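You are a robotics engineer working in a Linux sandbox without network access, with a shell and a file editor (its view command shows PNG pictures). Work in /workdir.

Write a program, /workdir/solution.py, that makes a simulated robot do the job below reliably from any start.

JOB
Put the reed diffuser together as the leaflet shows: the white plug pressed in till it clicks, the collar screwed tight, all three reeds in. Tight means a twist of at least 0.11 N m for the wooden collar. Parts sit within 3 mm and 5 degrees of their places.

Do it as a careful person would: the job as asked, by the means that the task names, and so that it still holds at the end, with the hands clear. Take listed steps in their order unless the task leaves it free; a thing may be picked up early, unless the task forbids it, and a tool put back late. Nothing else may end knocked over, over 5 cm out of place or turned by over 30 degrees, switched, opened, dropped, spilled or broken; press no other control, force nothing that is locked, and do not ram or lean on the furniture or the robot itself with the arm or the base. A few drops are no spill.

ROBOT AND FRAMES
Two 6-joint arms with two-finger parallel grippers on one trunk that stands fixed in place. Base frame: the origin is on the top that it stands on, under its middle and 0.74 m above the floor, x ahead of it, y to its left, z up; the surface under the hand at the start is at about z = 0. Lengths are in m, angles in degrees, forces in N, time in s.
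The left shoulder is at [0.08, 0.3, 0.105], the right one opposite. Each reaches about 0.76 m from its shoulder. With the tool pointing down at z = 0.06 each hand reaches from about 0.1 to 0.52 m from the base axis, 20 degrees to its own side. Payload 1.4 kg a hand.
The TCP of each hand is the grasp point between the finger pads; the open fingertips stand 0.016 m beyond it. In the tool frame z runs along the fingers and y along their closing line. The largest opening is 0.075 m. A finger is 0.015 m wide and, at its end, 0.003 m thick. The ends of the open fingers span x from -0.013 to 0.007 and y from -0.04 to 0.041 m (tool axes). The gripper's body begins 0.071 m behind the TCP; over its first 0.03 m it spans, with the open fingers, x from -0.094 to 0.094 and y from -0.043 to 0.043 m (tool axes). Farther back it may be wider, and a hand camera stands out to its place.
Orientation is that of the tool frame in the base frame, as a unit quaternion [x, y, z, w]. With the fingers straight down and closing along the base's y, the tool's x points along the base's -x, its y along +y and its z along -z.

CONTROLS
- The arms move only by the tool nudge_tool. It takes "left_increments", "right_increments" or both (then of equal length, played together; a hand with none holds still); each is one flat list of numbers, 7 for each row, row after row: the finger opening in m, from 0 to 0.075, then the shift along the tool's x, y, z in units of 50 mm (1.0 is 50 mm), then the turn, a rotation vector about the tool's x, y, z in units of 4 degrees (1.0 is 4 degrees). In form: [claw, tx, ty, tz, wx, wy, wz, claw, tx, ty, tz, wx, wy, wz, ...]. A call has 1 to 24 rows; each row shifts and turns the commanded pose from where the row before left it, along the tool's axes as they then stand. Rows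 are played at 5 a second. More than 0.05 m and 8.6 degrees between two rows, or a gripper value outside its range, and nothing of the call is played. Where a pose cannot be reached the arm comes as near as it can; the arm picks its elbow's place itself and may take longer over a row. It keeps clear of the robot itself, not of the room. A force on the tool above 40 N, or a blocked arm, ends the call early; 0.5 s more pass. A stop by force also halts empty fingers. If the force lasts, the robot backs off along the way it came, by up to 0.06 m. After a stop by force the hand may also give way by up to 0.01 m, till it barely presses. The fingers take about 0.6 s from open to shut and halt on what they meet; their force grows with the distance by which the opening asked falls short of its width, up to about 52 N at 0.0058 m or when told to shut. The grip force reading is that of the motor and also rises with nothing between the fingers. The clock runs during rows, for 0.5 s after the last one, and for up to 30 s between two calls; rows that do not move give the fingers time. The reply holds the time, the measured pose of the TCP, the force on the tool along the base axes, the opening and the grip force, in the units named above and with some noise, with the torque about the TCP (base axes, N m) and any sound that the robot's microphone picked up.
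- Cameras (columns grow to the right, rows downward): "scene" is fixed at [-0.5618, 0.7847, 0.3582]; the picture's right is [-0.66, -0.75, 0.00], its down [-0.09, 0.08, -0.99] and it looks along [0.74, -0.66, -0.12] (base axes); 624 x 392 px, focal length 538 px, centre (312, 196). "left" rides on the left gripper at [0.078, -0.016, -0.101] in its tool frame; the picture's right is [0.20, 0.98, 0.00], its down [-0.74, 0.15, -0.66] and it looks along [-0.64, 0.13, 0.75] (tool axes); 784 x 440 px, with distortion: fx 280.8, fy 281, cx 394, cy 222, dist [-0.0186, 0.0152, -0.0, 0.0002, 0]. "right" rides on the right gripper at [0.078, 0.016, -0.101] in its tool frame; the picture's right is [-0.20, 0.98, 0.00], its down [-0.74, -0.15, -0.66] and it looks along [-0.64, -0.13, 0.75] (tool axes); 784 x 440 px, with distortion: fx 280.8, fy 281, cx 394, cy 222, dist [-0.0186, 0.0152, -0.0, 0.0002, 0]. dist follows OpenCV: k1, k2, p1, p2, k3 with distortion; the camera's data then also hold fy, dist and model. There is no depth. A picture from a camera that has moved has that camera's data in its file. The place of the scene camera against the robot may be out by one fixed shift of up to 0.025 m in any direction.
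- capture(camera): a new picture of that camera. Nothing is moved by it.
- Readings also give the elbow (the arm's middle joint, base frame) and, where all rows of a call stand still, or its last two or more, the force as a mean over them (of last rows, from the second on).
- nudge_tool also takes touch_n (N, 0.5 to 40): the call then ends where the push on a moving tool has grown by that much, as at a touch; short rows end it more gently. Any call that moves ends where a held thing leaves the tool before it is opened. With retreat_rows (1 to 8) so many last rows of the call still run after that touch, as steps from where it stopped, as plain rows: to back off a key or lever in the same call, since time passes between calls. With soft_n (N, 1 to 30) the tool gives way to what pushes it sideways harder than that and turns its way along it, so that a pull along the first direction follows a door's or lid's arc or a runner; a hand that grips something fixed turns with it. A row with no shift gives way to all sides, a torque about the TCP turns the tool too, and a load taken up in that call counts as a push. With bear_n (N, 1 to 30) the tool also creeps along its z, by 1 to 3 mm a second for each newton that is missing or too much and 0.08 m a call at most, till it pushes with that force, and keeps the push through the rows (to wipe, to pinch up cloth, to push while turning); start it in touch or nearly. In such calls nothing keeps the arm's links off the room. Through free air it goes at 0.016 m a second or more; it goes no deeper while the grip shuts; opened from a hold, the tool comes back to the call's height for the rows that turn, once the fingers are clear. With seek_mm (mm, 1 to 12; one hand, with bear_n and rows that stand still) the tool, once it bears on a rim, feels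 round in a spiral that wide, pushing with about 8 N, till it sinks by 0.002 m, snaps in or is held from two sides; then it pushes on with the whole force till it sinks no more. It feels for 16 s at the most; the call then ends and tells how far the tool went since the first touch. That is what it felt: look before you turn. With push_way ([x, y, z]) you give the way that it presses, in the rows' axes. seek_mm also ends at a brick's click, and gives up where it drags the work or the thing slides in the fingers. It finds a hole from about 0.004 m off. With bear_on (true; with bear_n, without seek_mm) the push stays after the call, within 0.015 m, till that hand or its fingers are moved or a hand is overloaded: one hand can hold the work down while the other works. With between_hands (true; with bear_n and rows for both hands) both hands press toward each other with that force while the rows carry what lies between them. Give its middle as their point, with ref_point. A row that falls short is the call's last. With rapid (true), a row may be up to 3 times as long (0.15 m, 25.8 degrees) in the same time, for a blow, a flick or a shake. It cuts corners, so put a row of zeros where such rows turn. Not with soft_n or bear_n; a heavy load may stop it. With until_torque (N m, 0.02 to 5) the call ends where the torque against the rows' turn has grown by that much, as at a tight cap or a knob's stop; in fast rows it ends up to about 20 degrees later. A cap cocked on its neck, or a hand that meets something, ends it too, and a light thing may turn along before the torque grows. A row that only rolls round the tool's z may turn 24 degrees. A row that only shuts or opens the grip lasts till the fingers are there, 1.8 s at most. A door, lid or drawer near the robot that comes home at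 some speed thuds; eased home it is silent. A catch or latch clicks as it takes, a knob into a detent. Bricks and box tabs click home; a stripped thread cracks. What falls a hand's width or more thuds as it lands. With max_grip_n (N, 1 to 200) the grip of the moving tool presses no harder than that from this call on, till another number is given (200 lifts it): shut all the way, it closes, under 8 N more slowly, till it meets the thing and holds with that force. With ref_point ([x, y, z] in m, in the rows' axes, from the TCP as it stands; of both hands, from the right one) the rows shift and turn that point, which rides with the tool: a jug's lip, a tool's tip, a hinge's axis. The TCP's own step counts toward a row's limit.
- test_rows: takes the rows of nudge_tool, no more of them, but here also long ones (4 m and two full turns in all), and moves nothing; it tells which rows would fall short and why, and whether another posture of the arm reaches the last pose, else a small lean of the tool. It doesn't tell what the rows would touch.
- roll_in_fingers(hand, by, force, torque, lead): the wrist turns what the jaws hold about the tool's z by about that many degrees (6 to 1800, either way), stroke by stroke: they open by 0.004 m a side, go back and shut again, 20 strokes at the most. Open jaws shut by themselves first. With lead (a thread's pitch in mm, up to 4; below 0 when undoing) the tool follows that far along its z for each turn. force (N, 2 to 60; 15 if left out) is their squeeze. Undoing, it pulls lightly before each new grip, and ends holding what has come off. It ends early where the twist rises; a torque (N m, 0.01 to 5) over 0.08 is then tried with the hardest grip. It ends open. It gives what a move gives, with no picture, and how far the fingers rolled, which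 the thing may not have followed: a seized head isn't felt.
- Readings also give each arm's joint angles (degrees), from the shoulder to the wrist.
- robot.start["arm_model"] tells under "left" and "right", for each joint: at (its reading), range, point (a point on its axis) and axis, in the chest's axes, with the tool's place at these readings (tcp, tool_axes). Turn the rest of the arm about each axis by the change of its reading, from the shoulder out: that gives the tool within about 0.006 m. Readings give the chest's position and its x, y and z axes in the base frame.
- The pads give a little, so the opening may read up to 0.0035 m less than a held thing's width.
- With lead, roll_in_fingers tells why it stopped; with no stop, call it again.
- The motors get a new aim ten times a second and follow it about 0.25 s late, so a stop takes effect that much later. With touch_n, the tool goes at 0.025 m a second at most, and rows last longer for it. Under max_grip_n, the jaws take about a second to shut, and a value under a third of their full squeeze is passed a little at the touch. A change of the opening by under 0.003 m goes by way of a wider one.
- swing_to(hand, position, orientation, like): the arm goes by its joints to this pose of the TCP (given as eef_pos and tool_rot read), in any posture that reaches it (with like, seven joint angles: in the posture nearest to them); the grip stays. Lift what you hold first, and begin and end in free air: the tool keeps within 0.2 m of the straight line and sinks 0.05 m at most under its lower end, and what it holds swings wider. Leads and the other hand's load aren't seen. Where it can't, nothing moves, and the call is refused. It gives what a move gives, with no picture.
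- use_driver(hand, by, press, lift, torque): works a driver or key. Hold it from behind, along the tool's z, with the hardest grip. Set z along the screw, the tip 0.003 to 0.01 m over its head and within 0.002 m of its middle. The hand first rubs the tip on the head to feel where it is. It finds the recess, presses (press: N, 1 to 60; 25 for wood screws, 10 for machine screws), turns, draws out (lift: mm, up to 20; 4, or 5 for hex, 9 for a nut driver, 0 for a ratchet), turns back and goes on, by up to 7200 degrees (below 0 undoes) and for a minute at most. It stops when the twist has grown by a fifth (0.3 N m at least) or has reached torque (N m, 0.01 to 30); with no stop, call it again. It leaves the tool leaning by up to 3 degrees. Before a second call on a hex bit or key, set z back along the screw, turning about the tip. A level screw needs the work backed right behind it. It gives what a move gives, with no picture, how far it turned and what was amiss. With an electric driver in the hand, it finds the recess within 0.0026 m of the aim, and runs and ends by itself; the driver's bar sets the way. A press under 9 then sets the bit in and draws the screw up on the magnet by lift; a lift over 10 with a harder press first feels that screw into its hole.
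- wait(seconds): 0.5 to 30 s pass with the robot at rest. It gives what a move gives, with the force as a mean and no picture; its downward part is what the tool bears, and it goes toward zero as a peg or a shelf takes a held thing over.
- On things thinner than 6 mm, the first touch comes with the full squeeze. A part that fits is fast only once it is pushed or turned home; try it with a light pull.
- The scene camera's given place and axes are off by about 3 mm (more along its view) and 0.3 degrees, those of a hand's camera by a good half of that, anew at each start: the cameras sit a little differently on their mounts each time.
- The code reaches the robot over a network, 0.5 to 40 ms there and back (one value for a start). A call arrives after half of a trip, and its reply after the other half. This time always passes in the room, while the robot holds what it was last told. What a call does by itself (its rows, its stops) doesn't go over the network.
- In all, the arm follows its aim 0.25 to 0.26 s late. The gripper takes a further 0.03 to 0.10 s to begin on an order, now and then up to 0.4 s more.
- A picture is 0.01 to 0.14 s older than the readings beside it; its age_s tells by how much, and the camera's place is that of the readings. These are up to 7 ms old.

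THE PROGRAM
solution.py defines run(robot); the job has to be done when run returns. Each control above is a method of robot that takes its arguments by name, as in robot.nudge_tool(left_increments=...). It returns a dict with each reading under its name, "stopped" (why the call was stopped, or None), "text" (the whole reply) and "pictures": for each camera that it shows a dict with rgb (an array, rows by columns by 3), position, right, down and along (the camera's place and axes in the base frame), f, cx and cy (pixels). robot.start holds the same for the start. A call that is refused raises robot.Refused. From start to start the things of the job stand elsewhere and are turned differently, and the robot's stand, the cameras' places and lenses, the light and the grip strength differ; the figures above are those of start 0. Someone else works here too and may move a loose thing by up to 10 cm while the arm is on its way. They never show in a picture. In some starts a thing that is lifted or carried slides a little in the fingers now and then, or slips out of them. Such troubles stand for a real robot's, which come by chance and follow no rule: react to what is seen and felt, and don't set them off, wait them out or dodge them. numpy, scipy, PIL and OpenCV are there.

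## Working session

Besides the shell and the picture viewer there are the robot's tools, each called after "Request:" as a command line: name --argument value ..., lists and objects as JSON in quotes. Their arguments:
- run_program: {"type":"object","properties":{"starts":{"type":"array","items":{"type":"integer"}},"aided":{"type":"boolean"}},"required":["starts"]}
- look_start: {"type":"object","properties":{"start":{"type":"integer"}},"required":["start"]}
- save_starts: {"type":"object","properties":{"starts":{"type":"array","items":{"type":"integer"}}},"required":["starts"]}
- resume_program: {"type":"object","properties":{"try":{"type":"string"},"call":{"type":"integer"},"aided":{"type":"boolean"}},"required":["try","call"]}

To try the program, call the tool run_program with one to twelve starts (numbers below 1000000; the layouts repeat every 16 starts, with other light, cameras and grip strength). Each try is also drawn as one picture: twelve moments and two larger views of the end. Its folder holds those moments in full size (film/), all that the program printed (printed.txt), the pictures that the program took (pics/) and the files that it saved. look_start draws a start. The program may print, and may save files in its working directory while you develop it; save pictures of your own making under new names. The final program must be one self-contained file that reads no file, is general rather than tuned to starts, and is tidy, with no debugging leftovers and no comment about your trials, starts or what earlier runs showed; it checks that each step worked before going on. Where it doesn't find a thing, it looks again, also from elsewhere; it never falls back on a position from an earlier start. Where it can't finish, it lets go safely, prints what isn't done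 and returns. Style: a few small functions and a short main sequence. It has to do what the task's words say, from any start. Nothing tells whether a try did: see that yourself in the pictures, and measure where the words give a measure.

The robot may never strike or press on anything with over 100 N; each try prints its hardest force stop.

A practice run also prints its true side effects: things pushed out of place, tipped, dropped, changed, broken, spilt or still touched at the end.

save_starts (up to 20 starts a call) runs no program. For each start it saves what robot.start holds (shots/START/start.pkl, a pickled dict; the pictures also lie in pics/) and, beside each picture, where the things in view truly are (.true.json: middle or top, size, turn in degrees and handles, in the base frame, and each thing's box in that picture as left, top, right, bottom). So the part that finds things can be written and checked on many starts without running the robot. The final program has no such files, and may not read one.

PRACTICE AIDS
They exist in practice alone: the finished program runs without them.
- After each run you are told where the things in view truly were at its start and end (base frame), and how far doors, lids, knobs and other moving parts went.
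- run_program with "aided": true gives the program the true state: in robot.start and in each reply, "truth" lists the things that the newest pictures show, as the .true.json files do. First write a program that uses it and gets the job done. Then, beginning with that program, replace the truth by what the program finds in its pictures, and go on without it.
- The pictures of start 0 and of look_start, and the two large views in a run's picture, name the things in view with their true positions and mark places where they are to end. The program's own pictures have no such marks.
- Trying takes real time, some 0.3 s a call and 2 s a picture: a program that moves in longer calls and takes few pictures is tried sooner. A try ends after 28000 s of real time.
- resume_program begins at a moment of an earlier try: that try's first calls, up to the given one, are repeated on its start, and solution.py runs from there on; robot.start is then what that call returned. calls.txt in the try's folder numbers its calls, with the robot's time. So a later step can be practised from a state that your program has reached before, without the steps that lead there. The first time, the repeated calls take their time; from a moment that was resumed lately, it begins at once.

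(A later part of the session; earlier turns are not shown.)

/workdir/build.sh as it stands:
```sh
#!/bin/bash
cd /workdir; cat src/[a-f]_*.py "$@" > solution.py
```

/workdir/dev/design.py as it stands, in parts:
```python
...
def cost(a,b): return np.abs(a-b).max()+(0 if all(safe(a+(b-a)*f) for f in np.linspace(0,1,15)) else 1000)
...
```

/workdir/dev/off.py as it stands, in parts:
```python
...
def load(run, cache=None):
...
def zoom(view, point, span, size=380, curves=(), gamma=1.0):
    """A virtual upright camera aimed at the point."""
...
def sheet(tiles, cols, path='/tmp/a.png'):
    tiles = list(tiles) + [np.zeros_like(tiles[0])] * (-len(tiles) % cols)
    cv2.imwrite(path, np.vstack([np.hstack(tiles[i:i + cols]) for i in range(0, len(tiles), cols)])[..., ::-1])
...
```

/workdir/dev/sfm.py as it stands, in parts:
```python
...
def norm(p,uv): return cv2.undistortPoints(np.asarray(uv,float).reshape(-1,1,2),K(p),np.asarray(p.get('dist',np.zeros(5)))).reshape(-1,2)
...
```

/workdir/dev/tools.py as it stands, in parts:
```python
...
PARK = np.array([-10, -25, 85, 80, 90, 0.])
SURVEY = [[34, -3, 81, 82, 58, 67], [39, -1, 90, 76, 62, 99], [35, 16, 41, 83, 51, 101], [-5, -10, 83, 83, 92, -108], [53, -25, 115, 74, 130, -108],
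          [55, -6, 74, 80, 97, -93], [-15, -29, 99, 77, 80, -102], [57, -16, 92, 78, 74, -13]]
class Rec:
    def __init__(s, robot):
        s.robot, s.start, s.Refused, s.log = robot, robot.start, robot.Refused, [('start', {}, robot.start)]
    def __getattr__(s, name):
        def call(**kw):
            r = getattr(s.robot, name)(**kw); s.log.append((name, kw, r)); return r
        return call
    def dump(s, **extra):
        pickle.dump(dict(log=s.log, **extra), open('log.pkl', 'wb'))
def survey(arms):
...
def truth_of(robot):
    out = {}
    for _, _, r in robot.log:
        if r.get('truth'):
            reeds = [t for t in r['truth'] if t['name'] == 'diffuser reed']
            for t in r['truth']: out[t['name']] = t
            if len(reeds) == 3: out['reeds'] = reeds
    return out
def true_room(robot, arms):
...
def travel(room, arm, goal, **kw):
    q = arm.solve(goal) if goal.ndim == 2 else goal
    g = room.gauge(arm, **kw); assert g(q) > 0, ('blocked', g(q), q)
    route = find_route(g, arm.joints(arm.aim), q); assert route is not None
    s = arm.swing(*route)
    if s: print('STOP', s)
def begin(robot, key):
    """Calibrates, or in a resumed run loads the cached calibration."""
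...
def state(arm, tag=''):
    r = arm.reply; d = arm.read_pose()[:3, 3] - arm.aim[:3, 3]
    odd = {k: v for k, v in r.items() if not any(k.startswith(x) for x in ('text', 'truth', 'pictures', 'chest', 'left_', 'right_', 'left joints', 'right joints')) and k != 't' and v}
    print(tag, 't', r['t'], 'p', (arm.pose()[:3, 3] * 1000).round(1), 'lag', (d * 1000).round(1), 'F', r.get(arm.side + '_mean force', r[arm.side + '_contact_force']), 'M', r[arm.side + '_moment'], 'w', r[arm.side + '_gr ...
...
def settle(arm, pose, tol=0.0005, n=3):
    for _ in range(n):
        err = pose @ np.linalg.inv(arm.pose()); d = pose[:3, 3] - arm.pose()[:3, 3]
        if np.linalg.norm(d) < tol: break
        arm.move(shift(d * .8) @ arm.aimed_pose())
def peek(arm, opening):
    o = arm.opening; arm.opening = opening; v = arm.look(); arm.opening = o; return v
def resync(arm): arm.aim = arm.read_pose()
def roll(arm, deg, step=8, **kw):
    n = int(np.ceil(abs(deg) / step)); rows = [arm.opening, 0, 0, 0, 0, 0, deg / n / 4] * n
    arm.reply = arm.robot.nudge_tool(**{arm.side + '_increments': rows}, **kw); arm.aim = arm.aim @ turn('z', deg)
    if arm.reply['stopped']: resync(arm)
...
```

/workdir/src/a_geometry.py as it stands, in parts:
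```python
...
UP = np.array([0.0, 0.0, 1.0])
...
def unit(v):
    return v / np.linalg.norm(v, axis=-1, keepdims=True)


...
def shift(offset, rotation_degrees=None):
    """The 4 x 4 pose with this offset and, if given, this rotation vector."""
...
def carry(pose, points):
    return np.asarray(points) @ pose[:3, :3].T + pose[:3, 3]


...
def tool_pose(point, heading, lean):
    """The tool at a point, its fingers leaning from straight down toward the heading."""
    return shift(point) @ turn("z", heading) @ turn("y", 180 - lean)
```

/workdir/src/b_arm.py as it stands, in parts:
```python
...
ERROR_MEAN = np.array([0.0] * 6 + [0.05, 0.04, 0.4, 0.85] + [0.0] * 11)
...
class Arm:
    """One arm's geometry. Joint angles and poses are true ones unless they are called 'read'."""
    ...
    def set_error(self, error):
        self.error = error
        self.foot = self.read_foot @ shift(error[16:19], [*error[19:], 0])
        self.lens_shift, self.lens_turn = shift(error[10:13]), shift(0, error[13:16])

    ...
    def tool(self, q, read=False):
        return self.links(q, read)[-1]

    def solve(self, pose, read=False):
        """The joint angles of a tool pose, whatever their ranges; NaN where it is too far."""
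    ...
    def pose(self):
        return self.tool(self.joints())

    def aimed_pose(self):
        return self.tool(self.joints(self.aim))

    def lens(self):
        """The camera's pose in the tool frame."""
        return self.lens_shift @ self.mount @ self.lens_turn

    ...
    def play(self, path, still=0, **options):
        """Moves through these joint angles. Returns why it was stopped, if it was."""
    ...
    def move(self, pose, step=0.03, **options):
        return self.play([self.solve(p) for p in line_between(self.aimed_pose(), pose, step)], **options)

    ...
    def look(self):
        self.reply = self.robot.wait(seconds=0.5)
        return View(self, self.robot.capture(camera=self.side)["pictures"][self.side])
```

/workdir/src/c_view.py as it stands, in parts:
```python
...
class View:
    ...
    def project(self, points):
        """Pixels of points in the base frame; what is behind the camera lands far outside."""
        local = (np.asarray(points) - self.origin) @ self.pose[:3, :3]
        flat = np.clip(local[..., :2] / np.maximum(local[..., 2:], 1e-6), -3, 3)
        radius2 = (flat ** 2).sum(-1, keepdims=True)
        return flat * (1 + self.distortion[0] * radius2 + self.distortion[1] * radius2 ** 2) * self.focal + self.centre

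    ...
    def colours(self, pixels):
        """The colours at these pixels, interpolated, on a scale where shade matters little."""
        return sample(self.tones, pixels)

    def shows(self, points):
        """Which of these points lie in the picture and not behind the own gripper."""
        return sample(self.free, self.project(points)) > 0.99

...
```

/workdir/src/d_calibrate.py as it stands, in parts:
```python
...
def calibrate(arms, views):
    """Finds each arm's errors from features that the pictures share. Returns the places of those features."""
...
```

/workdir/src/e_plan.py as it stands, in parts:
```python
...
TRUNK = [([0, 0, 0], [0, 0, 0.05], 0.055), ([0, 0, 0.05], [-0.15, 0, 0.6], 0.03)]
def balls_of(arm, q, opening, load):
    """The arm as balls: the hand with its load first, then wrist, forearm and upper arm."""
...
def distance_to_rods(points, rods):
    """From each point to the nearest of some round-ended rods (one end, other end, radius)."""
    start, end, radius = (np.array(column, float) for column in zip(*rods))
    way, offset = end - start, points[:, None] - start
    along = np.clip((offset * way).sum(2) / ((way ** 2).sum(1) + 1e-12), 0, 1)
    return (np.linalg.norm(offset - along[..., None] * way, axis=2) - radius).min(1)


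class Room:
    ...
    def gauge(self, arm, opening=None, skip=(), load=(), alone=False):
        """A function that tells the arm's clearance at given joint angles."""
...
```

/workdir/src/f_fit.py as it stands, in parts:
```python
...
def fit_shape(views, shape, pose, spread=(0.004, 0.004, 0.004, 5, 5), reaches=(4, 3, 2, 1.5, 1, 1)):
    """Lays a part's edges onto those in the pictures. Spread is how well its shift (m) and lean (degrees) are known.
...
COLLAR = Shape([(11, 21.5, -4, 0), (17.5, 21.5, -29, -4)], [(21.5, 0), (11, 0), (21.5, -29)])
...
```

```bash
cd /workdir
tail -3 runs/015_start9/calls.txt
cat > dev/reedfit.py <<'E'

REED_LENGTH, REED_RADIUS = 0.175, 0.0025


def trace_reed(view, foot, top, reach):
    """Looks for a dark rod near the line from foot to top. Returns, for the shown points of the line: their share of
    its length, and the pixel, normal and clearness of the rod's middle beside them."""
    shares = np.linspace(0.03, 0.97, 48)
    points = foot + shares[:, None] * (top - foot)
    shown = view.shows(points)
    if shown.sum() < 6:
        return None
    shares, points = shares[shown], points[shown]
    pixels = view.project(points)
    normals = unit(view.project(points + 1e-3 * (top - foot)) - pixels)[:, ::-1] * [1, -1]
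    across = unit(np.cross(top - foot, points - view.origin))
    scale = ((view.project(points + 1e-4 * across) - pixels) * normals).sum(1) / 1e-4
    offsets = np.arange(-reach, reach + 1e-6, 0.0002)

    def gray(aside):
        probes = pixels[:, None] + normals[:, None] * (scale[:, None] * offsets + np.reshape(aside, (-1, 1)))[..., None]
        return view.colours(probes).mean(-1)
    half = abs(scale) * REED_RADIUS
    left, right = gray(-half - 1) - gray(-half + 1), gray(half + 1) - gray(half - 1)
    dark = (2 * np.minimum(left, right) + left + right) / 4
    ends = np.arange(0, len(offsets), 2)
    along = (shares - shares[0]) / (shares[-1] - shares[0])
    lines = (ends[:, None, None] * (1 - along) + ends[None, :, None] * along).round().astype(int).reshape(-1, len(shares))
    rows = np.arange(len(shares))
    line = lines[np.minimum(dark, 0.1 + dark / 4)[rows, lines].sum(1).argmax()]
    near = np.where(abs(np.arange(len(offsets)) - line[:, None]) <= 4, dark, -1)
    return shares, pixels + normals * (scale * offsets[near.argmax(1)])[:, None], normals, near.max(1)


def find_end(view, end, outward, reach):
    """The pixel of a dark rod's end near this point, the rod's direction there and the end's clearness."""
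    rim = unit(np.cross(np.cross(outward, end - view.origin), outward)) * REED_RADIUS
    rim = rim * np.sign((view.project(end + rim) - view.project(end)) @ (view.project(end + 1e-3 * outward) - view.project(end)))
    points = end + rim + outward * np.arange(-reach, reach, 0.0002)[:, None]
    points = points[view.shows(points)]
    if len(points) < 10:
        return None
    pixels = view.project(points)
    way = unit(pixels[-1] - pixels[0])
    rise = sum(view.colours(pixels + k * way).mean(-1) * np.sign(k) for k in (-2, -1, 1, 2)) / 2
    return rim, pixels[rise.argmax()], way, rise.max()


def fit_reed(views, foot, way, spread=(0.003, 0.003, 0.003, 2, 2), reaches=(0.008, 0.003, 0.002), ends=(0,)):
    spread, x = np.array(spread), np.zeros(5)
    sides = np.linalg.svd(way[None])[2][1:]

    def line(x):
        new = unit(way + np.radians((x * spread)[3:]) @ sides) * REED_LENGTH
        middle = foot + way * REED_LENGTH * 0.7 + (x * spread)[:3]
        return middle - 0.7 * new, middle + 0.3 * new

    def misses(x):
        a, b = line(x)
        return np.concatenate([((v.project(a + s[:, None] * (b - a)) - p) * n).sum(1) for v, s, p, n, _ in traces]
                              + [[(v.project((a, b)[e] + rim) - p) @ n] for v, e, rim, p, n, _ in tips])
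    for k, reach in enumerate(reaches):
        a, b = line(x)
        traces = [(v, *t) for v in views if (t := trace_reed(v, a, b, reach))]
        tips = [(v, e, *t) for v in views for e in ends if k and (t := find_end(v, (a, b)[e], unit(b - a) * (2 * e - 1), reach * 3))]
        strength = np.concatenate([t[4] for t in traces] + [[t[5]] for t in tips])
        gain = np.concatenate([np.ones(len(t[1])) for t in traces] + [[8] for t in tips])
        for it in range(4):
            miss = misses(x)
            weight = gain * np.clip(strength / 0.1, 0, 1) ** 2 / (1 + (miss / (8, 3, 1, 1)[it]) ** 2)
            slopes = np.array([misses(x + step) - miss for step in np.eye(5) * 1e-3]).T / 1e-3
            x = x - np.linalg.solve(slopes.T * weight @ slopes + np.eye(5), slopes.T * weight @ miss + x)
    a, b = line(x)
    return a, unit(b - a), np.mean((abs(misses(x)) < 1) & (strength > 0.04)), misses(x)[len(strength) - len(tips):].round(2)


def rib_angle(views, top):
    angles, radii = np.radians(np.arange(360)), np.arange(0.002, 0.0085, 0.0005)
    points = top + np.stack([np.cos(angles)[:, None] * radii, np.sin(angles)[:, None] * radii, 0 * angles[:, None] * radii - 0.007], -1)
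    light = sum(v.colours(v.project(points)).mean((1, 2)) for v in views).reshape(3, 120).mean(0)
    ridge = light - (np.roll(light, 20) + np.roll(light, -20)) / 2
    return ridge.argmax(), ridge.max()
E
cat > dev/x11.py <<'E'
def watch(room, arm, target, azimuth, dist=.2, elev=35):
    g = room.gauge(arm); best = None
    for hd in range(-180, 180, 10):
        for l in (0, 15, 30, 45):
            for e in (elev - 8, elev, elev + 8):
                eye = target + dist * np.array([np.cos(np.radians(azimuth)) * np.cos(np.radians(e)), np.sin(np.radians(azimuth)) * np.cos(np.radians(e)), np.sin(np.radians(e))])
                G = tool_pose([0, 0, 0], hd, l); G = shift(eye - (G @ arm.lens())[:3, 3]) @ G
                loc = carry(np.linalg.inv(G @ arm.lens()), target + UP * .02); uv = loc[:2] / loc[2]
                if loc[2] < 0 or abs(uv[0]) > .9 or not -.5 < uv[1] < -.15: continue
                q = arm.solve(G); c = g(q)
                if c > .03 and (best is None or min(c, .06) - abs(uv[0]) * .03 > best[0]): best = (min(c, .06) - abs(uv[0]) * .03, q)
    return best[1]
def run(robot):
    robot, arms = begin(robot, 9); L, R = arms
    room = true_room(robot, arms); T = truth_of(robot); off = np.array([.008, .003, 0])
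    def reeds(): return [(t['centre'], t['tilt']) for t in truth_of(robot)['reeds']]
    try:
        L.opening = 0.07; L.play([], still=3); L.move(shift(UP * .035) @ L.pose()); resync(L)
        L.move(tool_pose([.25, .039, .14], 0, 0)); v = L.look()
        C, q = fit_shape([v], COLLAR, shift([.205, .039, .112]), (.003, .003, .002, .3, .3)); top = C[:3, 3]; rib = rib_angle([v], top); print('collar', top, q, rib)
        room.things = {k: r for k, r in room.things.items() if k.startswith('reed')}; room.things['bottle'] = [(top * [1, 1, 0], top - UP * .02, .031)]
        travel(room, L, PARK); travel(room, L, watch(room, L, top, 125))
        r0 = np.array(T['reeds'][0]['centre']) + off; foot = r0 - UP * .088
        R.opening = .03; G = tool_pose(foot + UP * .13, 80, 25) @ shift([0, 0, -.004])
        travel(room, R, G @ shift([0, 0, -.06])); v = R.look()
        foot, way, q, m = fit_reed([v], foot, UP, (.003, .003, .0005, 1, 1), ends=(1,)); print('reed', foot, way, q, m)
        G = tool_pose(foot + way * .13, 80, 25) @ shift([0, 0, -.004]); R.move(G, step=.012); settle(R, G); R.look()
        R.opening = 0; R.play([], still=2, max_grip_n=30); state(R); G = R.pose(); H = np.linalg.inv(G); foot, way = carry(H, foot), H[:3, :3] @ way
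        R.move(shift(UP * .045) @ G, step=.01); state(R)
        G = tool_pose(top + [0, -.045, .14], 70, 25); R.move(shift(UP * .1) @ R.pose()); R.move(G); state(R)
        vs = [peek(R, .005), L.look()]; print(reeds()[0]); G = vs[0].tool
        for v in vs:
            C, q = fit_shape([v], COLLAR, shift(top), (.003, .003, .001, .2, .2)); print('collar', C[:3, 3], q)
        a, w, q, m = fit_reed(vs, carry(G, foot), G[:3, :3] @ way); print('expected', carry(G, foot), G[:3, :3] @ way, 'seen', a, w, q, m)
    finally:
        robot.dump(errors=[a.error for a in arms])
E
./build.sh dev/reedfit.py dev/tools.py dev/x11.py
```

```text
238 269.6 s wait
239 270.7 s wait
240 270.7 s capture
```

Request:
resume_program --try "015_start9" --call 240 --aided true

```text
start 9: the program ran to its end; ended at 302 s after 25 calls; force stops 0; side effects: reed is still touched; picture: runs/016_start9/film.png
truly, at the start (base frame, m): diffuser bottle middle [0.199, 0.036, 0.05], turned 112.0 degrees; diffuser reed middle [0.285, -0.108, 0.097], turned -91.0 degrees; diffuser reed middle [0.318, -0.159, 0.097], turned -91.0 degrees; diffuser reed middle [0.352, -0.21, 0.097], turned -91.0 degrees; neck plug middle [0.319, 0.079, 0.01], turned 81.0 degrees; wooden collar middle [0.403, 0.006, 0.015], turned 14.0 degrees; collar board middle [0.297, 0.192, 0.005], turned -89.0 degrees; reed board middle [0.317, -0.158, 0.02], turned -91.0 degrees; diffuser leaflet middle [0.581, 0.024, 0.133], turned -90.0 degrees
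truly, at the end (base frame, m): diffuser bottle middle [0.197, 0.037, 0.05], turned 91.0 degrees; diffuser reed middle [0.197, -0.005, 0.209], turned -101.0 degrees; diffuser reed middle [0.319, -0.159, 0.097], turned -91.0 degrees; diffuser reed middle [0.353, -0.21, 0.097], turned -91.0 degrees; neck plug middle [0.197, 0.037, 0.098], turned 21.0 degrees; wooden collar middle [0.197, 0.037, 0.099], turned 18.0 degrees; collar board middle [0.297, 0.192, 0.005], turned -89.0 degrees; reed board middle [0.317, -0.158, 0.02], turned -91.0 degrees; diffuser leaflet middle [0.581, 0.024, 0.133], turned -90.0 degrees
collar [0.2049 0.0393 0.1133] 0.7818181818181819 (np.int64(22), np.float32(0.18018216))
reed [ 0.2927 -0.1041  0.0091] [ 0.0261 -0.0067  0.9996] 0.8571428571428571 [-0.02]
 t 295.1 p [ 294.5 -106.2  142.8] lag [-1.  -0.5  0.5] F [0.46, 0.24, 0.7] M [0.02, 0.05, 0.0] w 0.0044 31.0 
 t 296.7 p [ 294.6 -106.8  187.9] lag [-0.  -0.6 -0.1] F [-1.4, -1.5, -1.2] M [0.02, -0.04, -0.03] w 0.0044 31.7 
 t 299.4 p [206.1  -5.6 255.1] lag [ 1.1 -0.   1.6] F [-1.1, -1.8, -3.2] M [0.0, 0.01, 0.03] w 0.0044 31.5 
([0.197, -0.005, 0.209], 1)
collar [0.2057 0.0401 0.1132] 0.7746478873239436
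collar [0.2073 0.0376 0.1108] 0.9295774647887324
expected [ 0.2053 -0.0017  0.1219] [ 0.018  -0.0119  0.9998] seen [ 0.2071 -0.0003  0.1221] [-0.006  -0.0151  0.9999] 0.8625 [ 0.16 -0.11]
```

```bash
cd /workdir; tail -3 runs/016_start9/calls.txt; cat > /tmp/v.py <<'E'
exec(open('/workdir/dev/off.py').read())
arms, views, d = load('016_start9', 9)
sheet([v.rgb for v in views[1:5]], 2)
a=cv2.imread('/tmp/a.png')
t=[zoom(views[0],[.205,.039,.112],.06,392),zoom(views[3],[.206,.02,.118],.1,392),zoom(views[4],[.206,.02,.118],.1,392),zoom(views[2],[.294,-.104,.14],.1,392)]
cv2.imwrite('/tmp/a.png',np.vstack([a,np.hstack(t)[...,::-1]]))
E
python3 /tmp/v.py
```

```text
263 300.5 s capture
264 301.5 s wait
265 301.6 s capture
```

View /tmp/a.png

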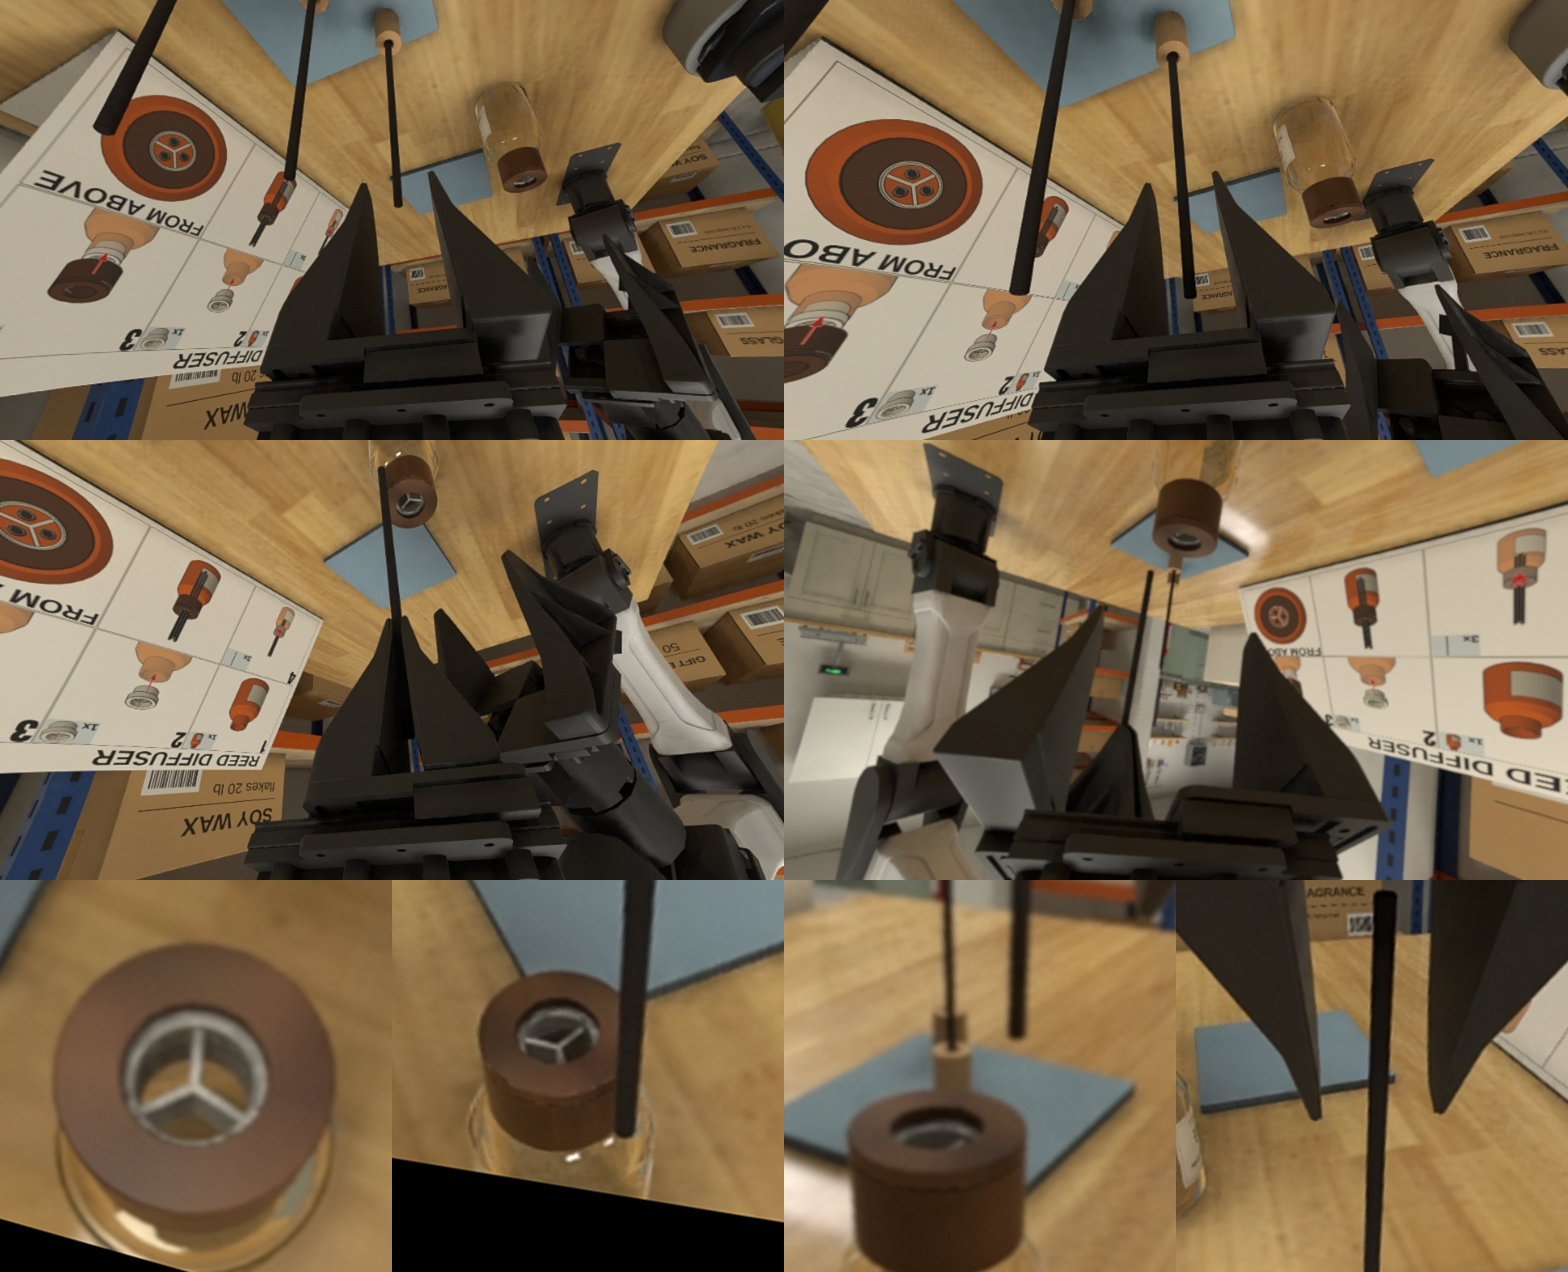

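```bash
cd /workdir; cat >> dev/reedfit.py <<'E'


def align(view, shape, pose):
    """Turns the view so that it sees the part where it is known to be."""
    seen, q = fit_shape([view], shape, pose, (.003, .003, .003, .1, .1))
    a, b = unit(seen[:3, 3] - view.origin), unit(pose[:3, 3] - view.origin)
    view.pose = shift(view.origin, np.degrees(np.cross(a, b))) @ shift(-view.origin) @ view.pose
    return q, np.cross(a, b) * np.linalg.norm(pose[:3, 3] - view.origin) * 1000
E
cat > dev/x12.py <<'E'
def run(robot):
    robot, arms = begin(robot, 9); L, R = arms
    def reeds(): return [(t['centre'], t['tilt']) for t in truth_of(robot)['reeds']]
    try:
        R.opening = 0; L.opening = .07; top = np.array([.2055, .0398, .113])
        vs = [peek(R, .005), L.look()]; G = vs[0].tool
        top = fit_shape(vs[:1], COLLAR, shift(top), (.003, .003, .0001, .1, .1))[0][:3, 3]
        print(top, [align(v, COLLAR, shift(top)) for v in vs])
        a, w, q, m = fit_reed(vs, np.array([.207, 0, .122]), unit(np.array([0, -.013, 1]))); print(a, w, q, m)
        tip = carry(np.linalg.inv(G), a)
        def hover(off, ang=202):
            u = np.array([np.cos(np.radians(ang)), np.sin(np.radians(ang)), 0]); t = top + u * (.0055 + off[0] / 1000) + np.cross(UP, u) * off[1] / 1000 + UP * .004
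            P = shift(t - carry(G, tip)) @ G; R.move(P, step=.015); settle(R, P, .0003); return P
        for off in ([0, 0], [2, 0], [-2, 0], [0, 2], [0, -2], [3.2, 0], [0, 3], [0, -3]):
            P = hover(off); s = R.move(shift(-UP * .022) @ R.aimed_pose(), step=.004, touch_n=5); d = carry(R.pose(), tip) - top
            print(off, s and s[:30], (d * 1000).round(1), R.reply['right_contact_force'], R.reply.get('heard', ''))
            R.move(P); L.look(); print(reeds()[0])
        P = hover([0, 0]); R.move(shift(-UP * .06) @ R.aimed_pose(), step=.01, touch_n=5); L.look(); print(reeds()[0])
        R.opening = .012; R.play([], still=3); state(R); L.look(); print(reeds())
    finally:
        robot.dump(errors=[a.error for a in arms])
E
./build.sh dev/reedfit.py dev/tools.py dev/x12.py
```

```text
(no output)
```

Request:
resume_program --try "016_start9" --call 265 --aided true

```text
start 9: the program ran to its end; ended at 361 s after 79 calls; force stops 0; side effects: none; picture: runs/017_start9/film.png
truly, at the start (base frame, m): diffuser bottle middle [0.199, 0.036, 0.05], turned 112.0 degrees; diffuser reed middle [0.285, -0.108, 0.097], turned -91.0 degrees; diffuser reed middle [0.318, -0.159, 0.097], turned -91.0 degrees; diffuser reed middle [0.352, -0.21, 0.097], turned -91.0 degrees; neck plug middle [0.319, 0.079, 0.01], turned 81.0 degrees; wooden collar middle [0.403, 0.006, 0.015], turned 14.0 degrees; collar board middle [0.297, 0.192, 0.005], turned -89.0 degrees; reed board middle [0.317, -0.158, 0.02], turned -91.0 degrees; diffuser leaflet middle [0.581, 0.024, 0.133], turned -90.0 degrees
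truly, at the end (base frame, m): diffuser bottle middle [0.197, 0.037, 0.05], turned 91.0 degrees; diffuser reed middle [0.192, 0.035, 0.095], turned -100.0 degrees; diffuser reed middle [0.319, -0.159, 0.097], turned -91.0 degrees; diffuser reed middle [0.353, -0.21, 0.097], turned -91.0 degrees; neck plug middle [0.197, 0.037, 0.098], turned 21.0 degrees; wooden collar middle [0.197, 0.037, 0.099], turned 18.0 degrees; collar board middle [0.297, 0.192, 0.005], turned -89.0 degrees; reed board middle [0.317, -0.158, 0.02], turned -91.0 degrees; diffuser leaflet middle [0.581, 0.024, 0.133], turned -90.0 degrees
[0.2058 0.0398 0.113 ] [(np.float64(0.8943661971830986), array([-0.0074,  0.0802,  0.0568])), (np.float64(0.9436619718309859), array([-0.2177, -0.2336,  0.1283]))]
[ 0.2061 -0.0016  0.1217] [ 0.0017 -0.0076  1.    ] 0.85 [-0.1   0.07]
[0, 0] stopped in row 4 (right hand): [-3.6  0.4 -1.2] [-1.7, -2.8, -1.7] 
([0.19, 0.033, 0.203], 1)
[2, 0] stopped in row 2 (right hand): [-7.4 -4.   3.5] [-1.7, -4.5, -4.7] 
([0.19, 0.034, 0.202], 1)
[-2, 0] stopped in row 2 (right hand): [-3.1 -0.7  3.9] [-0.9, -2.1, -2.1] 
([0.194, 0.036, 0.203], 1)
[0, 2] stopped in row 2 (right hand): [-3.3 -3.5  3.7] [-0.5, -0.6, -2.3] 
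([0.193, 0.033, 0.203], 1)
[0, -2] stopped in row 2 (right hand): [-5.7  0.2  3.7] [-0.8, -2.5, -2.9] 
([0.191, 0.036, 0.204], 1)
[3.2, 0] stopped in row 2 (right hand): [-7.3 -3.   2.7] [1.4, -1.6, -2.4] 
([0.19, 0.033, 0.203], 1)
[0, 3] stopped in row 6 (right hand): [ -4.   -3.  -12.5] [-0.9, -2.1, -1.6] 
([0.193, 0.031, 0.204], 1)
[0, -3] stopped in row 5 (right hand): [-6.   1.2 -6.4] [-0.5, -2.0, -1.2] 
([0.191, 0.037, 0.204], 1)
([0.192, 0.034, 0.204], 1)
 t 360.1 p [200.5  34.  250. ] lag [ 0.2  0.1 -0.9] F [-0.1, 0.1, 0.1] M [0.01, -0.01, 0.01] w 0.0122 0.1 
[([0.192, 0.035, 0.095], 0), ([0.319, -0.159, 0.097], 2), ([0.353, -0.21, 0.097], 2)]
```

```bash
cd /workdir; cat > /tmp/v.py <<'E'
exec(open('/workdir/dev/off.py').read())
arms, views, d = load('017_start9', 9)
for n,kw,r in d['log']:
    if n=='nudge_tool' and (kw.get('touch_n') or r.get('heard')): print(r['t'], len(kw['right_increments'])//7, r['stopped'], r.get('heard'), r['right_eef_pos'])
E
python3 /tmp/v.py; tail -4 runs/017_start9/calls.txt
```

```text
309.9 6 stopped in row 4 (right hand): the force on the tool changed by as much as was asked (hand on the other arm); the commanded pose now lies on the row's line, as far along as the tool got None [0.1991, 0.0197, 0.239]
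315.6 6 stopped in row 2 (right hand): the force on the tool changed by as much as was asked; the commanded pose now lies on the row's line, as far along as the tool got None [0.1964, 0.017, 0.2441]
321.3 6 stopped in row 2 (right hand): the force on the tool changed by as much as was asked; the commanded pose now lies on the row's line, as far along as the tool got None [0.2005, 0.019, 0.2443]
327.1 6 stopped in row 2 (right hand): the force on the tool changed by as much as was asked; the commanded pose now lies on the row's line, as far along as the tool got None [0.1998, 0.0162, 0.2441]
332.9 6 stopped in row 2 (right hand): the force on the tool changed by as much as was asked; the commanded pose now lies on the row's line, as far along as the tool got None [0.1978, 0.0194, 0.2441]
338.7 6 stopped in row 2 (right hand): the force on the tool changed by as much as was asked; the commanded pose now lies on the row's line, as far along as the tool got None [0.1956, 0.0169, 0.243]
345.5 6 stopped in row 6 (right hand): the force on the tool changed by as much as was asked (hand on the other arm); the commanded pose now lies on the row's line, as far along as the tool got None [0.1994, 0.0158, 0.2277]
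351.9 6 stopped in row 5 (right hand): the force on the tool changed by as much as was asked; the commanded pose now lies on the row's line, as far along as the tool got None [0.1971, 0.021, 0.2339]
357.6 7 stopped in row 1 (right hand): the force on the tool changed by as much as was asked; the commanded pose now lies on the row's line, as far along as the tool got None [0.1986, 0.0177, 0.2453]
341 358.7 s capture
342 360.1 s nudge_tool
343 361.1 s wait
344 361.1 s capture
```

```bash
cd /workdir
python3 - <<'E'
s=open('/workdir/dev/x12.py').read()
s=s.replace("        def hover(","        L.move(shift([-.03, .06, .03]) @ L.pose())\n        def hover(")
s=s.replace("step=.004, touch_n=5); d","step=.004, still=3); R.robot.capture(camera='right'); z = reeds()[0]; d").replace("R.reply['right_contact_force']","z, R.reply['right_mean force']").replace("R.move(P); L.look(); print(reeds()[0])","R.move(P); R.robot.capture(camera='right'); print('    ', reeds()[0])")
s=s.replace("([0, 0], [2, 0], [-2, 0], [0, 2], [0, -2], [3.2, 0], [0, 3], [0, -3])","([0, 0], [2, 0], [-2, 0], [0, 2], [0, -2], [3, 0], [0, 3], [0, -3], [4, 0], [-4, 0])")
s=s[:s.index("        P = hover([0, 0]); R.move(shift(-UP * .06)")]+s[s.index("    finally"):]
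open('/workdir/dev/x12.py','w').write(s)
E
./build.sh dev/reedfit.py dev/tools.py dev/x12.py
```

```text
(no output)
```

Request:
resume_program --try "016_start9" --call 265 --aided true

```text
start 9: the program ran to its end; ended at 365 s after 81 calls; force stops 0; side effects: reed is still touched; picture: runs/018_start9/film.png
truly, at the start (base frame, m): diffuser bottle middle [0.199, 0.036, 0.05], turned 112.0 degrees; diffuser reed middle [0.285, -0.108, 0.097], turned -91.0 degrees; diffuser reed middle [0.318, -0.159, 0.097], turned -91.0 degrees; diffuser reed middle [0.352, -0.21, 0.097], turned -91.0 degrees; neck plug middle [0.319, 0.079, 0.01], turned 81.0 degrees; wooden collar middle [0.403, 0.006, 0.015], turned 14.0 degrees; collar board middle [0.297, 0.192, 0.005], turned -89.0 degrees; reed board middle [0.317, -0.158, 0.02], turned -91.0 degrees; diffuser leaflet middle [0.581, 0.024, 0.133], turned -90.0 degrees
truly, at the end (base frame, m): diffuser bottle middle [0.196, 0.036, 0.05], turned 92.0 degrees; diffuser reed middle [0.188, 0.016, 0.21], turned -98.0 degrees; diffuser reed middle [0.319, -0.159, 0.097], turned -91.0 degrees; diffuser reed middle [0.353, -0.21, 0.097], turned -91.0 degrees; neck plug middle [0.196, 0.036, 0.098], turned 21.0 degrees; wooden collar middle [0.196, 0.036, 0.099], turned 19.0 degrees; collar board middle [0.297, 0.192, 0.005], turned -89.0 degrees; reed board middle [0.317, -0.158, 0.02], turned -91.0 degrees; diffuser leaflet middle [0.581, 0.024, 0.133], turned -90.0 degrees
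[0.2057 0.0401 0.113 ] [(np.float64(0.8873239436619719), array([0.0086, 0.0176, 0.0151])), (np.float64(0.9295774647887324), array([-0.3963, -0.5091,  0.3648]))]
[ 0.2062 -0.0013  0.1215] [ 0.0007 -0.0071  1.    ] 0.8607594936708861 [-0.14  0.1 ]
[0, 0] None [ -5.   -3.1 -18.8] ([0.192, 0.034, 0.18], 0) [1.05, 2.97, 2.08] 
     ([0.192, 0.035, 0.204], 0)
[2, 0] None [ -7.1  -3.5 -18.4] ([0.19, 0.033, 0.181], 0) [1.8, 3.02, 2.45] 
     ([0.19, 0.033, 0.204], 1)
[-2, 0] None [ 3.4 12.4 -8.7] ([0.195, 0.04, 0.192], 4) [-0.31, 0.09, 13.15] 
     ([0.192, 0.031, 0.204], 7)
[0, 2] None [ -1.8  -1.1 -15.7] ([0.186, 0.016, 0.19], 26) [-0.36, 0.11, 3.07] 
     ([0.186, 0.015, 0.209], 27)
[0, -2] None [ -4.2  -2.6 -18.1] ([0.184, 0.016, 0.187], 27) [1.45, 3.7, 2.75] 
     ([0.185, 0.017, 0.211], 27)
[3, 0] None [ -8.8  -2.7 -18.3] ([0.181, 0.015, 0.187], 27) [1.62, 2.55, 2.41] 
     ([0.181, 0.015, 0.209], 27)
[0, 3] None [ -3.2  -5.9 -17.4] ([0.186, 0.013, 0.187], 27) [1.23, 2.89, 2.42] 
     ([0.186, 0.013, 0.209], 27)
[0, -3] None [ -7.1  -0.4 -18.8] ([0.183, 0.018, 0.186], 27) [1.77, 2.67, 2.31] 
     ([0.183, 0.018, 0.208], 27)
[4, 0] None [ -8.7  -5.3 -17.4] ([0.181, 0.013, 0.188], 27) [1.49, 2.55, 2.25] 
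     ([0.181, 0.013, 0.209], 27)
[-4, 0] None [ -1.   -2.4 -18.3] ([0.188, 0.016, 0.187], 27) [1.35, 2.76, 2.27] 
     ([0.188, 0.016, 0.21], 27)
```

```bash
cd /workdir
cat > /tmp/v.py <<'E'
exec(open('/workdir/dev/off.py').read())
arms, views, d = load('004_start9'); views=[v for v in views[:16]]
xs=np.arange(-.1,.6,.002); ys=np.arange(.55,-.55,-.002)
P=np.stack(np.broadcast_arrays(xs[::-1,None],ys[None,:],0.02),-1)
cnt=0; near=0; cols=[]
for v in views:
    s=v.shows(P); dd=np.linalg.norm(P-v.origin,axis=-1); cnt=cnt+s*(dd<.55); near=near+s*(dd<.4)
    cols.append(np.where(s[...,None],v.colours(v.project(P)),np.nan))
    print(v.arm.side, v.origin.round(2), v.pose[:3,2].round(2), v.tool[:3,3].round(2))
med=np.nan_to_num(np.nanmedian(cols,0))**2*255
im=[cv2.applyColorMap(np.clip(c*30,0,255).astype(np.uint8),cv2.COLORMAP_JET)[...,::-1] for c in (cnt,near)]
sheet([med.astype(np.uint8)]+im,3)
E
python3 /tmp/v.py 2>/dev/null; cat dev/design.py
```

```text
left [0.18 0.06 0.4 ] [ 0.47 -0.09 -0.88] [0.23 0.04 0.29]
left [ 0.23 -0.    0.36] [ 0.14  0.15 -0.98] [0.24 0.01 0.24]
left [0.26 0.   0.53] [ 0.36 -0.22 -0.91] [ 0.31 -0.03  0.41]
left [0.31 0.45 0.38] [ 0.36 -0.57 -0.74] [0.35 0.38 0.28]
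left [0.28 0.24 0.37] [ 0.16 -0.19 -0.97] [0.3  0.22 0.25]
left [0.31 0.17 0.4 ] [-0.09 -0.76 -0.64] [0.3  0.08 0.32]
left [0.22 0.46 0.35] [ 0.57 -0.63 -0.53] [0.29 0.38 0.28]
left [0.12 0.19 0.3 ] [ 0.37 -0.86 -0.36] [0.17 0.08 0.25]
right [ 0.16 -0.06  0.4 ] [ 0.55  0.2  -0.81] [ 0.23 -0.03  0.29]
right [0.2  0.   0.37] [ 0.25 -0.08 -0.96] [0.23 0.   0.25]
right [ 0.24 -0.    0.53] [ 0.44  0.29 -0.85] [0.29 0.04 0.42]
right [ 0.34 -0.44  0.4 ] [ 0.29  0.59 -0.75] [ 0.37 -0.37  0.29]
right [ 0.28 -0.21  0.38] [ 0.14  0.18 -0.97] [ 0.31 -0.19  0.25]
right [ 0.31 -0.15  0.42] [-0.16  0.74 -0.66] [ 0.3  -0.05  0.33]
right [ 0.24 -0.45  0.37] [ 0.51  0.66 -0.55] [ 0.31 -0.37  0.29]
right [ 0.13 -0.19  0.3 ] [ 0.26  0.92 -0.29] [ 0.16 -0.07  0.25]
import sys; sys.path.insert(0,'/workdir/dev')
from sfm import *
exec(open('/workdir/dev/base.py').read())
rng=np.random.default_rng(0)
side='left'; mt=np.array([0.0775,-0.016,-0.1013]); mR=Rot.from_rotvec([-34.341,-27.9474,74.6565],degrees=True).as_matrix()
mask=cv2.dilate(cv2.imread('/workdir/dev/mask_left.png',0),np.ones((25,25)))
gx,gy=np.meshgrid(np.arange(0.02,0.48,0.03),np.arange(-0.42,0.421,0.03)); G=np.c_[gx.ravel(),gy.ravel(),np.full(gx.size,0.03)]
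G=G[(np.hypot(G[:,0]-.06,abs(G[:,1])-.3)>0.11)&(np.hypot(G[:,0],G[:,1])>0.07)]
mirror=np.array([np.argmin(np.linalg.norm(G-g*[1,-1,1],axis=1)) for g in G])
def safe(q):
    h=hull(side,q)
    return h[:,2].min()>0.215 and h[:,0].max()<0.44 and h[:,0].min()>0.09 and h[:,1].min()>-0.08 and h[:,1].max()<0.48
def campose2(q,t=np.zeros(12)):
    p,R=fk(side,q+t[:6]); return p+R@(mt+t[6:9]),R@Rot.from_rotvec(t[9:],degrees=True).as_matrix()@mR,p,R
def jac(q,tcp=False):
    a=campose2(q); J=np.zeros((6,12))
    for k in range(12):
        t=np.zeros(12); t[k]=1e-4; b=campose2(q,t); o=2*tcp
        J[:3,k]=(b[o]-a[o])/1e-4; J[3:,k]=Rot.from_matrix(b[o+1]@a[o+1].T).as_rotvec()/1e-4
    tau=torques(side,q)
    return np.c_[J,J[:,1:5]*tau[1:5]]
cands=[]
while len(cands)<2500:
    q=np.array([rng.uniform(-25,85),rng.uniform(-30,35),rng.uniform(40,115),rng.uniform(45,84),rng.uniform(50,130),rng.uniform(-110,110)]).round()
    if not safe(q): continue
    P,C,p,R=campose2(q)
    if C[2,2]>-0.35: continue
    Y=(G-P)@C; uv=(Y[:,:2]/np.maximum(Y[:,2:],1e-3)*281+[394,222]).astype(int)
    vis=(Y[:,2]>0)&(uv[:,0]>25)&(uv[:,0]<760)&(uv[:,1]>25)&(uv[:,1]<415)
    vis[vis]=mask[uv[vis,1],uv[vis,0]]==0
    qual=vis*np.clip(0.4/np.linalg.norm(Y,axis=1),0,1)**2
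    if qual.mean()<0.15: continue
    Lf=np.array([[.5,y,.1] for y in np.linspace(-.15,.2,8)]); Y=(Lf-P)@C; uv=(Y[:,:2]/np.maximum(Y[:,2:],1e-3)*281+[394,222]).astype(int)
    v2=(Y[:,2]>0)&(uv[:,0]>5)&(uv[:,0]<780)&(uv[:,1]>5)&(uv[:,1]<435); v2[v2]=mask[uv[v2,1],uv[v2,0]]==0
    if v2.sum()<3: continue
    J=jac(q); N=J[:,:6]@J[:,:6].T*0.08**2+np.diag([.0005**2]*3+[.001**2]*3)
    Gz=np.zeros((6,7)); Gz[:3,:3]=np.eye(3); Gz[:3,3:6]=-skew(P); Gz[3:,3:6]=np.eye(3); Gz[:3,6]=P
    A=np.c_[J,Gz]; cands.append((q,qual,A.T@np.linalg.solve(N,A)))
work=[ik(side,np.array(p),rot('z',y)@DOWN) for p in ([.25,0,.11],[.3,.1,.02],[.38,.2,.02],[.15,.1,.02]) for y in(-90,-45,0)]
Jw=np.vstack([jac(q,True)*np.array([1000]*3+[100]*3)[:,None] for q in work if margin(q)>0])
H0=np.diag(1/np.array([2.]*6+[.002]*3+[.2]*3+[.02,.03,.2,.3]+[.003,.003,.001,.004,.004,.01,.005])**2)
def score(S):
    H=H0+sum(cands[i][2] for i in S); cov=np.linalg.inv(H)[:16,:16]; e=np.sqrt(np.trace(Jw@cov@Jw.T)/len(Jw))
    c=sum(cands[i][1] for i in S); c=c+c[mirror]
    return e*2+np.mean(np.exp(-c/1.5))*10,e,c
S=list(rng.choice(len(cands),8))
for it in range(4):
    for k in range(len(S)):
        S[k]=min(range(len(cands)),key=lambda i:score(S[:k]+[i]+S[k+1:])[0])
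    s,e,c=score(S); print(s,e,c.min(),np.percentile(c,[5,25,50]))
import itertools
Q=[cands[i][0] for i in S]; park=np.array([-10,-25,85,80,90,0.])
def cost(a,b): return np.abs(a-b).max()+(0 if all(safe(a+(b-a)*f) for f in np.linspace(0,1,15)) else 1000)
D={(i,j):cost(a,b) for i,a in enumerate(Q+[park]) for j,b in enumerate(Q+[park])}
best=min(itertools.permutations(range(8)),key=lambda p:sum(D[a,b] for a,b in zip((8,)+p,p+(8,))))
print(sum(D[a,b] for a,b in zip((8,)+best,best+(8,))))
for i in best: print(Q[i].astype(int).tolist(),campose2(Q[i])[0],campose2(Q[i])[1][:,2])
```

View /tmp/a.png

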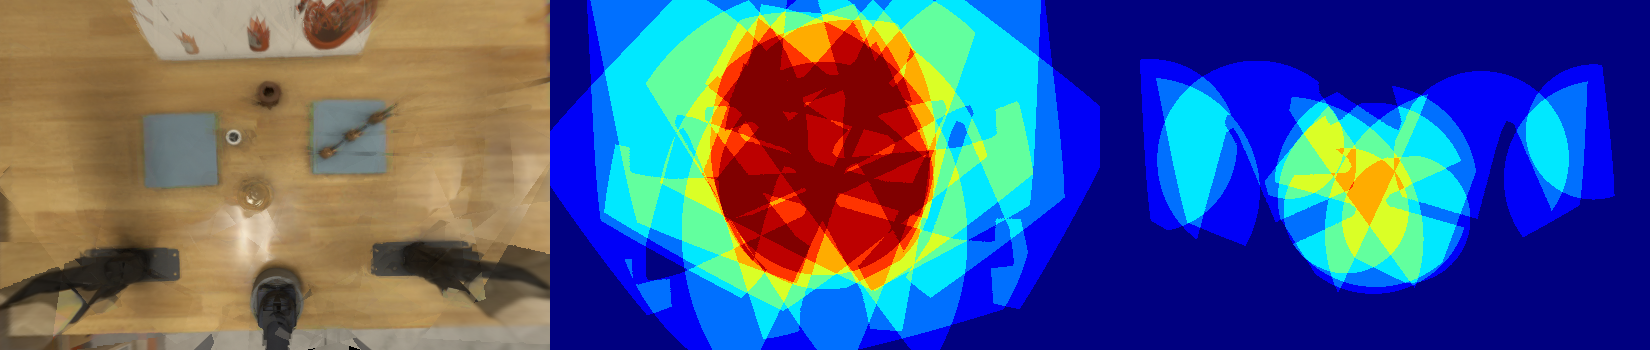

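```bash
cd /workdir; cat > /tmp/v.py <<'E'
exec(open('/workdir/dev/off.py').read()); exec(open('/workdir/dev/tools.py').read())
arms, views, d = load('004_start9'); L,R=arms
for a in arms: a.set_error(ERROR_MEAN)
v=views[0]
def place(q): v.read=np.array(q,float); v.place()
G=np.array([[x,y,z] for x in np.arange(-.04,.48,.03) for y in np.arange(-.45,.451,.03) for z in (.02,.1)])
G=G[(np.hypot(G[:,0]-.06,abs(G[:,1])-.3)>0.1)&(np.hypot(G[:,0],G[:,1])>0.07)&((G[:,0]>.1)|(abs(G[:,1])<.2))]
mirror=np.array([np.argmin(np.linalg.norm(G-g*[1,-1,1],axis=1)) for g in G])
def qual(q): place(q); return v.shows(G)*np.clip(.4/np.linalg.norm(G-v.origin,axis=1),0,1)**2
def safe(q):
    C,r=balls_of(L,np.array(q,float),.075,()); C,r=C[:-6],r[:-6]
    return (C[:,2]-r).min()>.21 and (C[:,0]+r).max()<.45 and (distance_to_rods(C,TRUNK)-r).min()>.06 and (C[:,1]-r).min()>-.12 and (C[:,1]+r).max()<.52
print([safe(q) for q in SURVEY], safe(PARK))
base=sum(qual(q) for q in SURVEY)
def score(c): c=c+c[mirror]; return np.mean(np.exp(-c/1.2))
rng=np.random.default_rng(0); cands=[]
while len(cands)<3000:
    q=np.array([rng.uniform(-25,110),rng.uniform(-35,35),rng.uniform(40,115),rng.uniform(55,84),rng.uniform(50,130),rng.uniform(-110,110)]).round()
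    if safe(q): cands.append((q,qual(q)))
print(score(base)); extra=[]
for k in range(2):
    q,c=min(cands,key=lambda c:score(base+c[1])); base=base+c; place(q); print(q,score(base),v.origin,v.pose[:3,2]); extra.append(q)
c=base+base[mirror]; print(np.percentile(c,[0,2,5,25,50])); print(G[np.argsort(c)[:10]].round(2).tolist())
Q=[np.array(q,float) for q in SURVEY]+extra+[PARK]; n=len(Q)
D=np.array([[np.abs(a-b).max()+(0 if all(safe(a+(b-a)*f) for f in np.linspace(0,1,15)) else 1000) for a in Q] for b in Q])
best=None
for t in range(300):
    p=[n-1]+list(rng.permutation(n-1))+[n-1]; cost=lambda p:D[p[:-1],p[1:]].sum(); imp=True
    while imp:
        imp=False
        for i in range(1,n-1):
            for j in range(i+1,n):
                p2=p[:i]+p[i:j+1][::-1]+p[j+1:]
                if cost(p2)<cost(p): p=p2; imp=True
    if best is None or cost(p)<cost(best): best=p
print(cost(best),[Q[i].astype(int).tolist() for i in best[1:-1]])
E
python3 /tmp/v.py
```

```text
[np.True_, np.True_, np.True_, np.True_, np.True_, np.True_, np.True_, np.True_] True
0.03239915474693047
[-24. -30. 102.  76.  71.  48.] 0.018276714550096784 [0.1971 0.2325 0.342 ] [ 0.5675  0.5717 -0.5925]
[ 59.   6.  71.  72.  67. -59.] 0.010942113021775566 [0.2661 0.0796 0.2923] [-0.3025 -0.9285 -0.2154]
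[1.7806 2.9664 3.6635 5.7878 6.8445]
[[0.11, -0.45, 0.1], [0.11, 0.45, 0.1], [0.14, -0.45, 0.1], [0.14, 0.45, 0.1], [0.11, -0.42, 0.1], [0.11, 0.42, 0.1], [0.17, -0.45, 0.1], [0.17, 0.45, 0.1], [0.11, -0.45, 0.02], [0.11, 0.45, 0.02]]
570.0 [[-15, -29, 99, 77, 80, -102], [-5, -10, 83, 83, 92, -108], [53, -25, 115, 74, 130, -108], [55, -6, 74, 80, 97, -93], [59, 6, 71, 72, 67, -59], [57, -16, 92, 78, 74, -13], [34, -3, 81, 82, 58, 67], [39, -1, 90, 76, 62, 99], [35, 16, 41, 83, 51, 101], [-24, -30, 102, 76, 71, 48]]
```

```bash
cd /workdir; python3 - <<'E'
import re
s=open('dev/tools.py').read()
a=s.index('SURVEY = '); b=s.index('class Rec')
s=s[:a]+'''SURVEY = [[-15, -29, 99, 77, 80, -102], [-5, -10, 83, 83, 92, -108], [53, -25, 115, 74, 130, -108], [55, -6, 74, 80, 97, -93], [57, -16, 92, 78, 74, -13],
          [34, -3, 81, 82, 58, 67], [39, -1, 90, 76, 62, 99], [35, 16, 41, 83, 51, 101], [-24, -30, 102, 76, 71, 48]]
'''+s[b:]
open('dev/tools.py','w').write(s)
t=open('/tmp/v.py').read(); t=t[:t.index('base=sum')]+'''
Q=[PARK]+[np.array(q,float) for q in SURVEY]+[PARK]
print([all(safe(a+(b-a)*f) for f in np.linspace(0,1,25)) for a,b in zip(Q,Q[1:])])
'''
exec(t)
E
cat > dev/x13.py <<'E'
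def run(robot):
    robot = Rec(robot); arms = [Arm(robot, s) for s in ('left', 'right')]
    try:
        pts = calibrate(arms, survey(arms)); print(len(pts))
    finally:
        robot.dump(errors=[a.error for a in arms])
E
./build.sh dev/tools.py dev/x13.py; df -h /workdir | tail -1
```

```text
[np.True_, np.True_, np.True_, np.True_, np.True_, np.True_, np.True_, np.True_, np.True_] True
[True, True, True, True, True, True, True, True, True, True]
/dev/vda        252G  2.0G   80G   3% /
```

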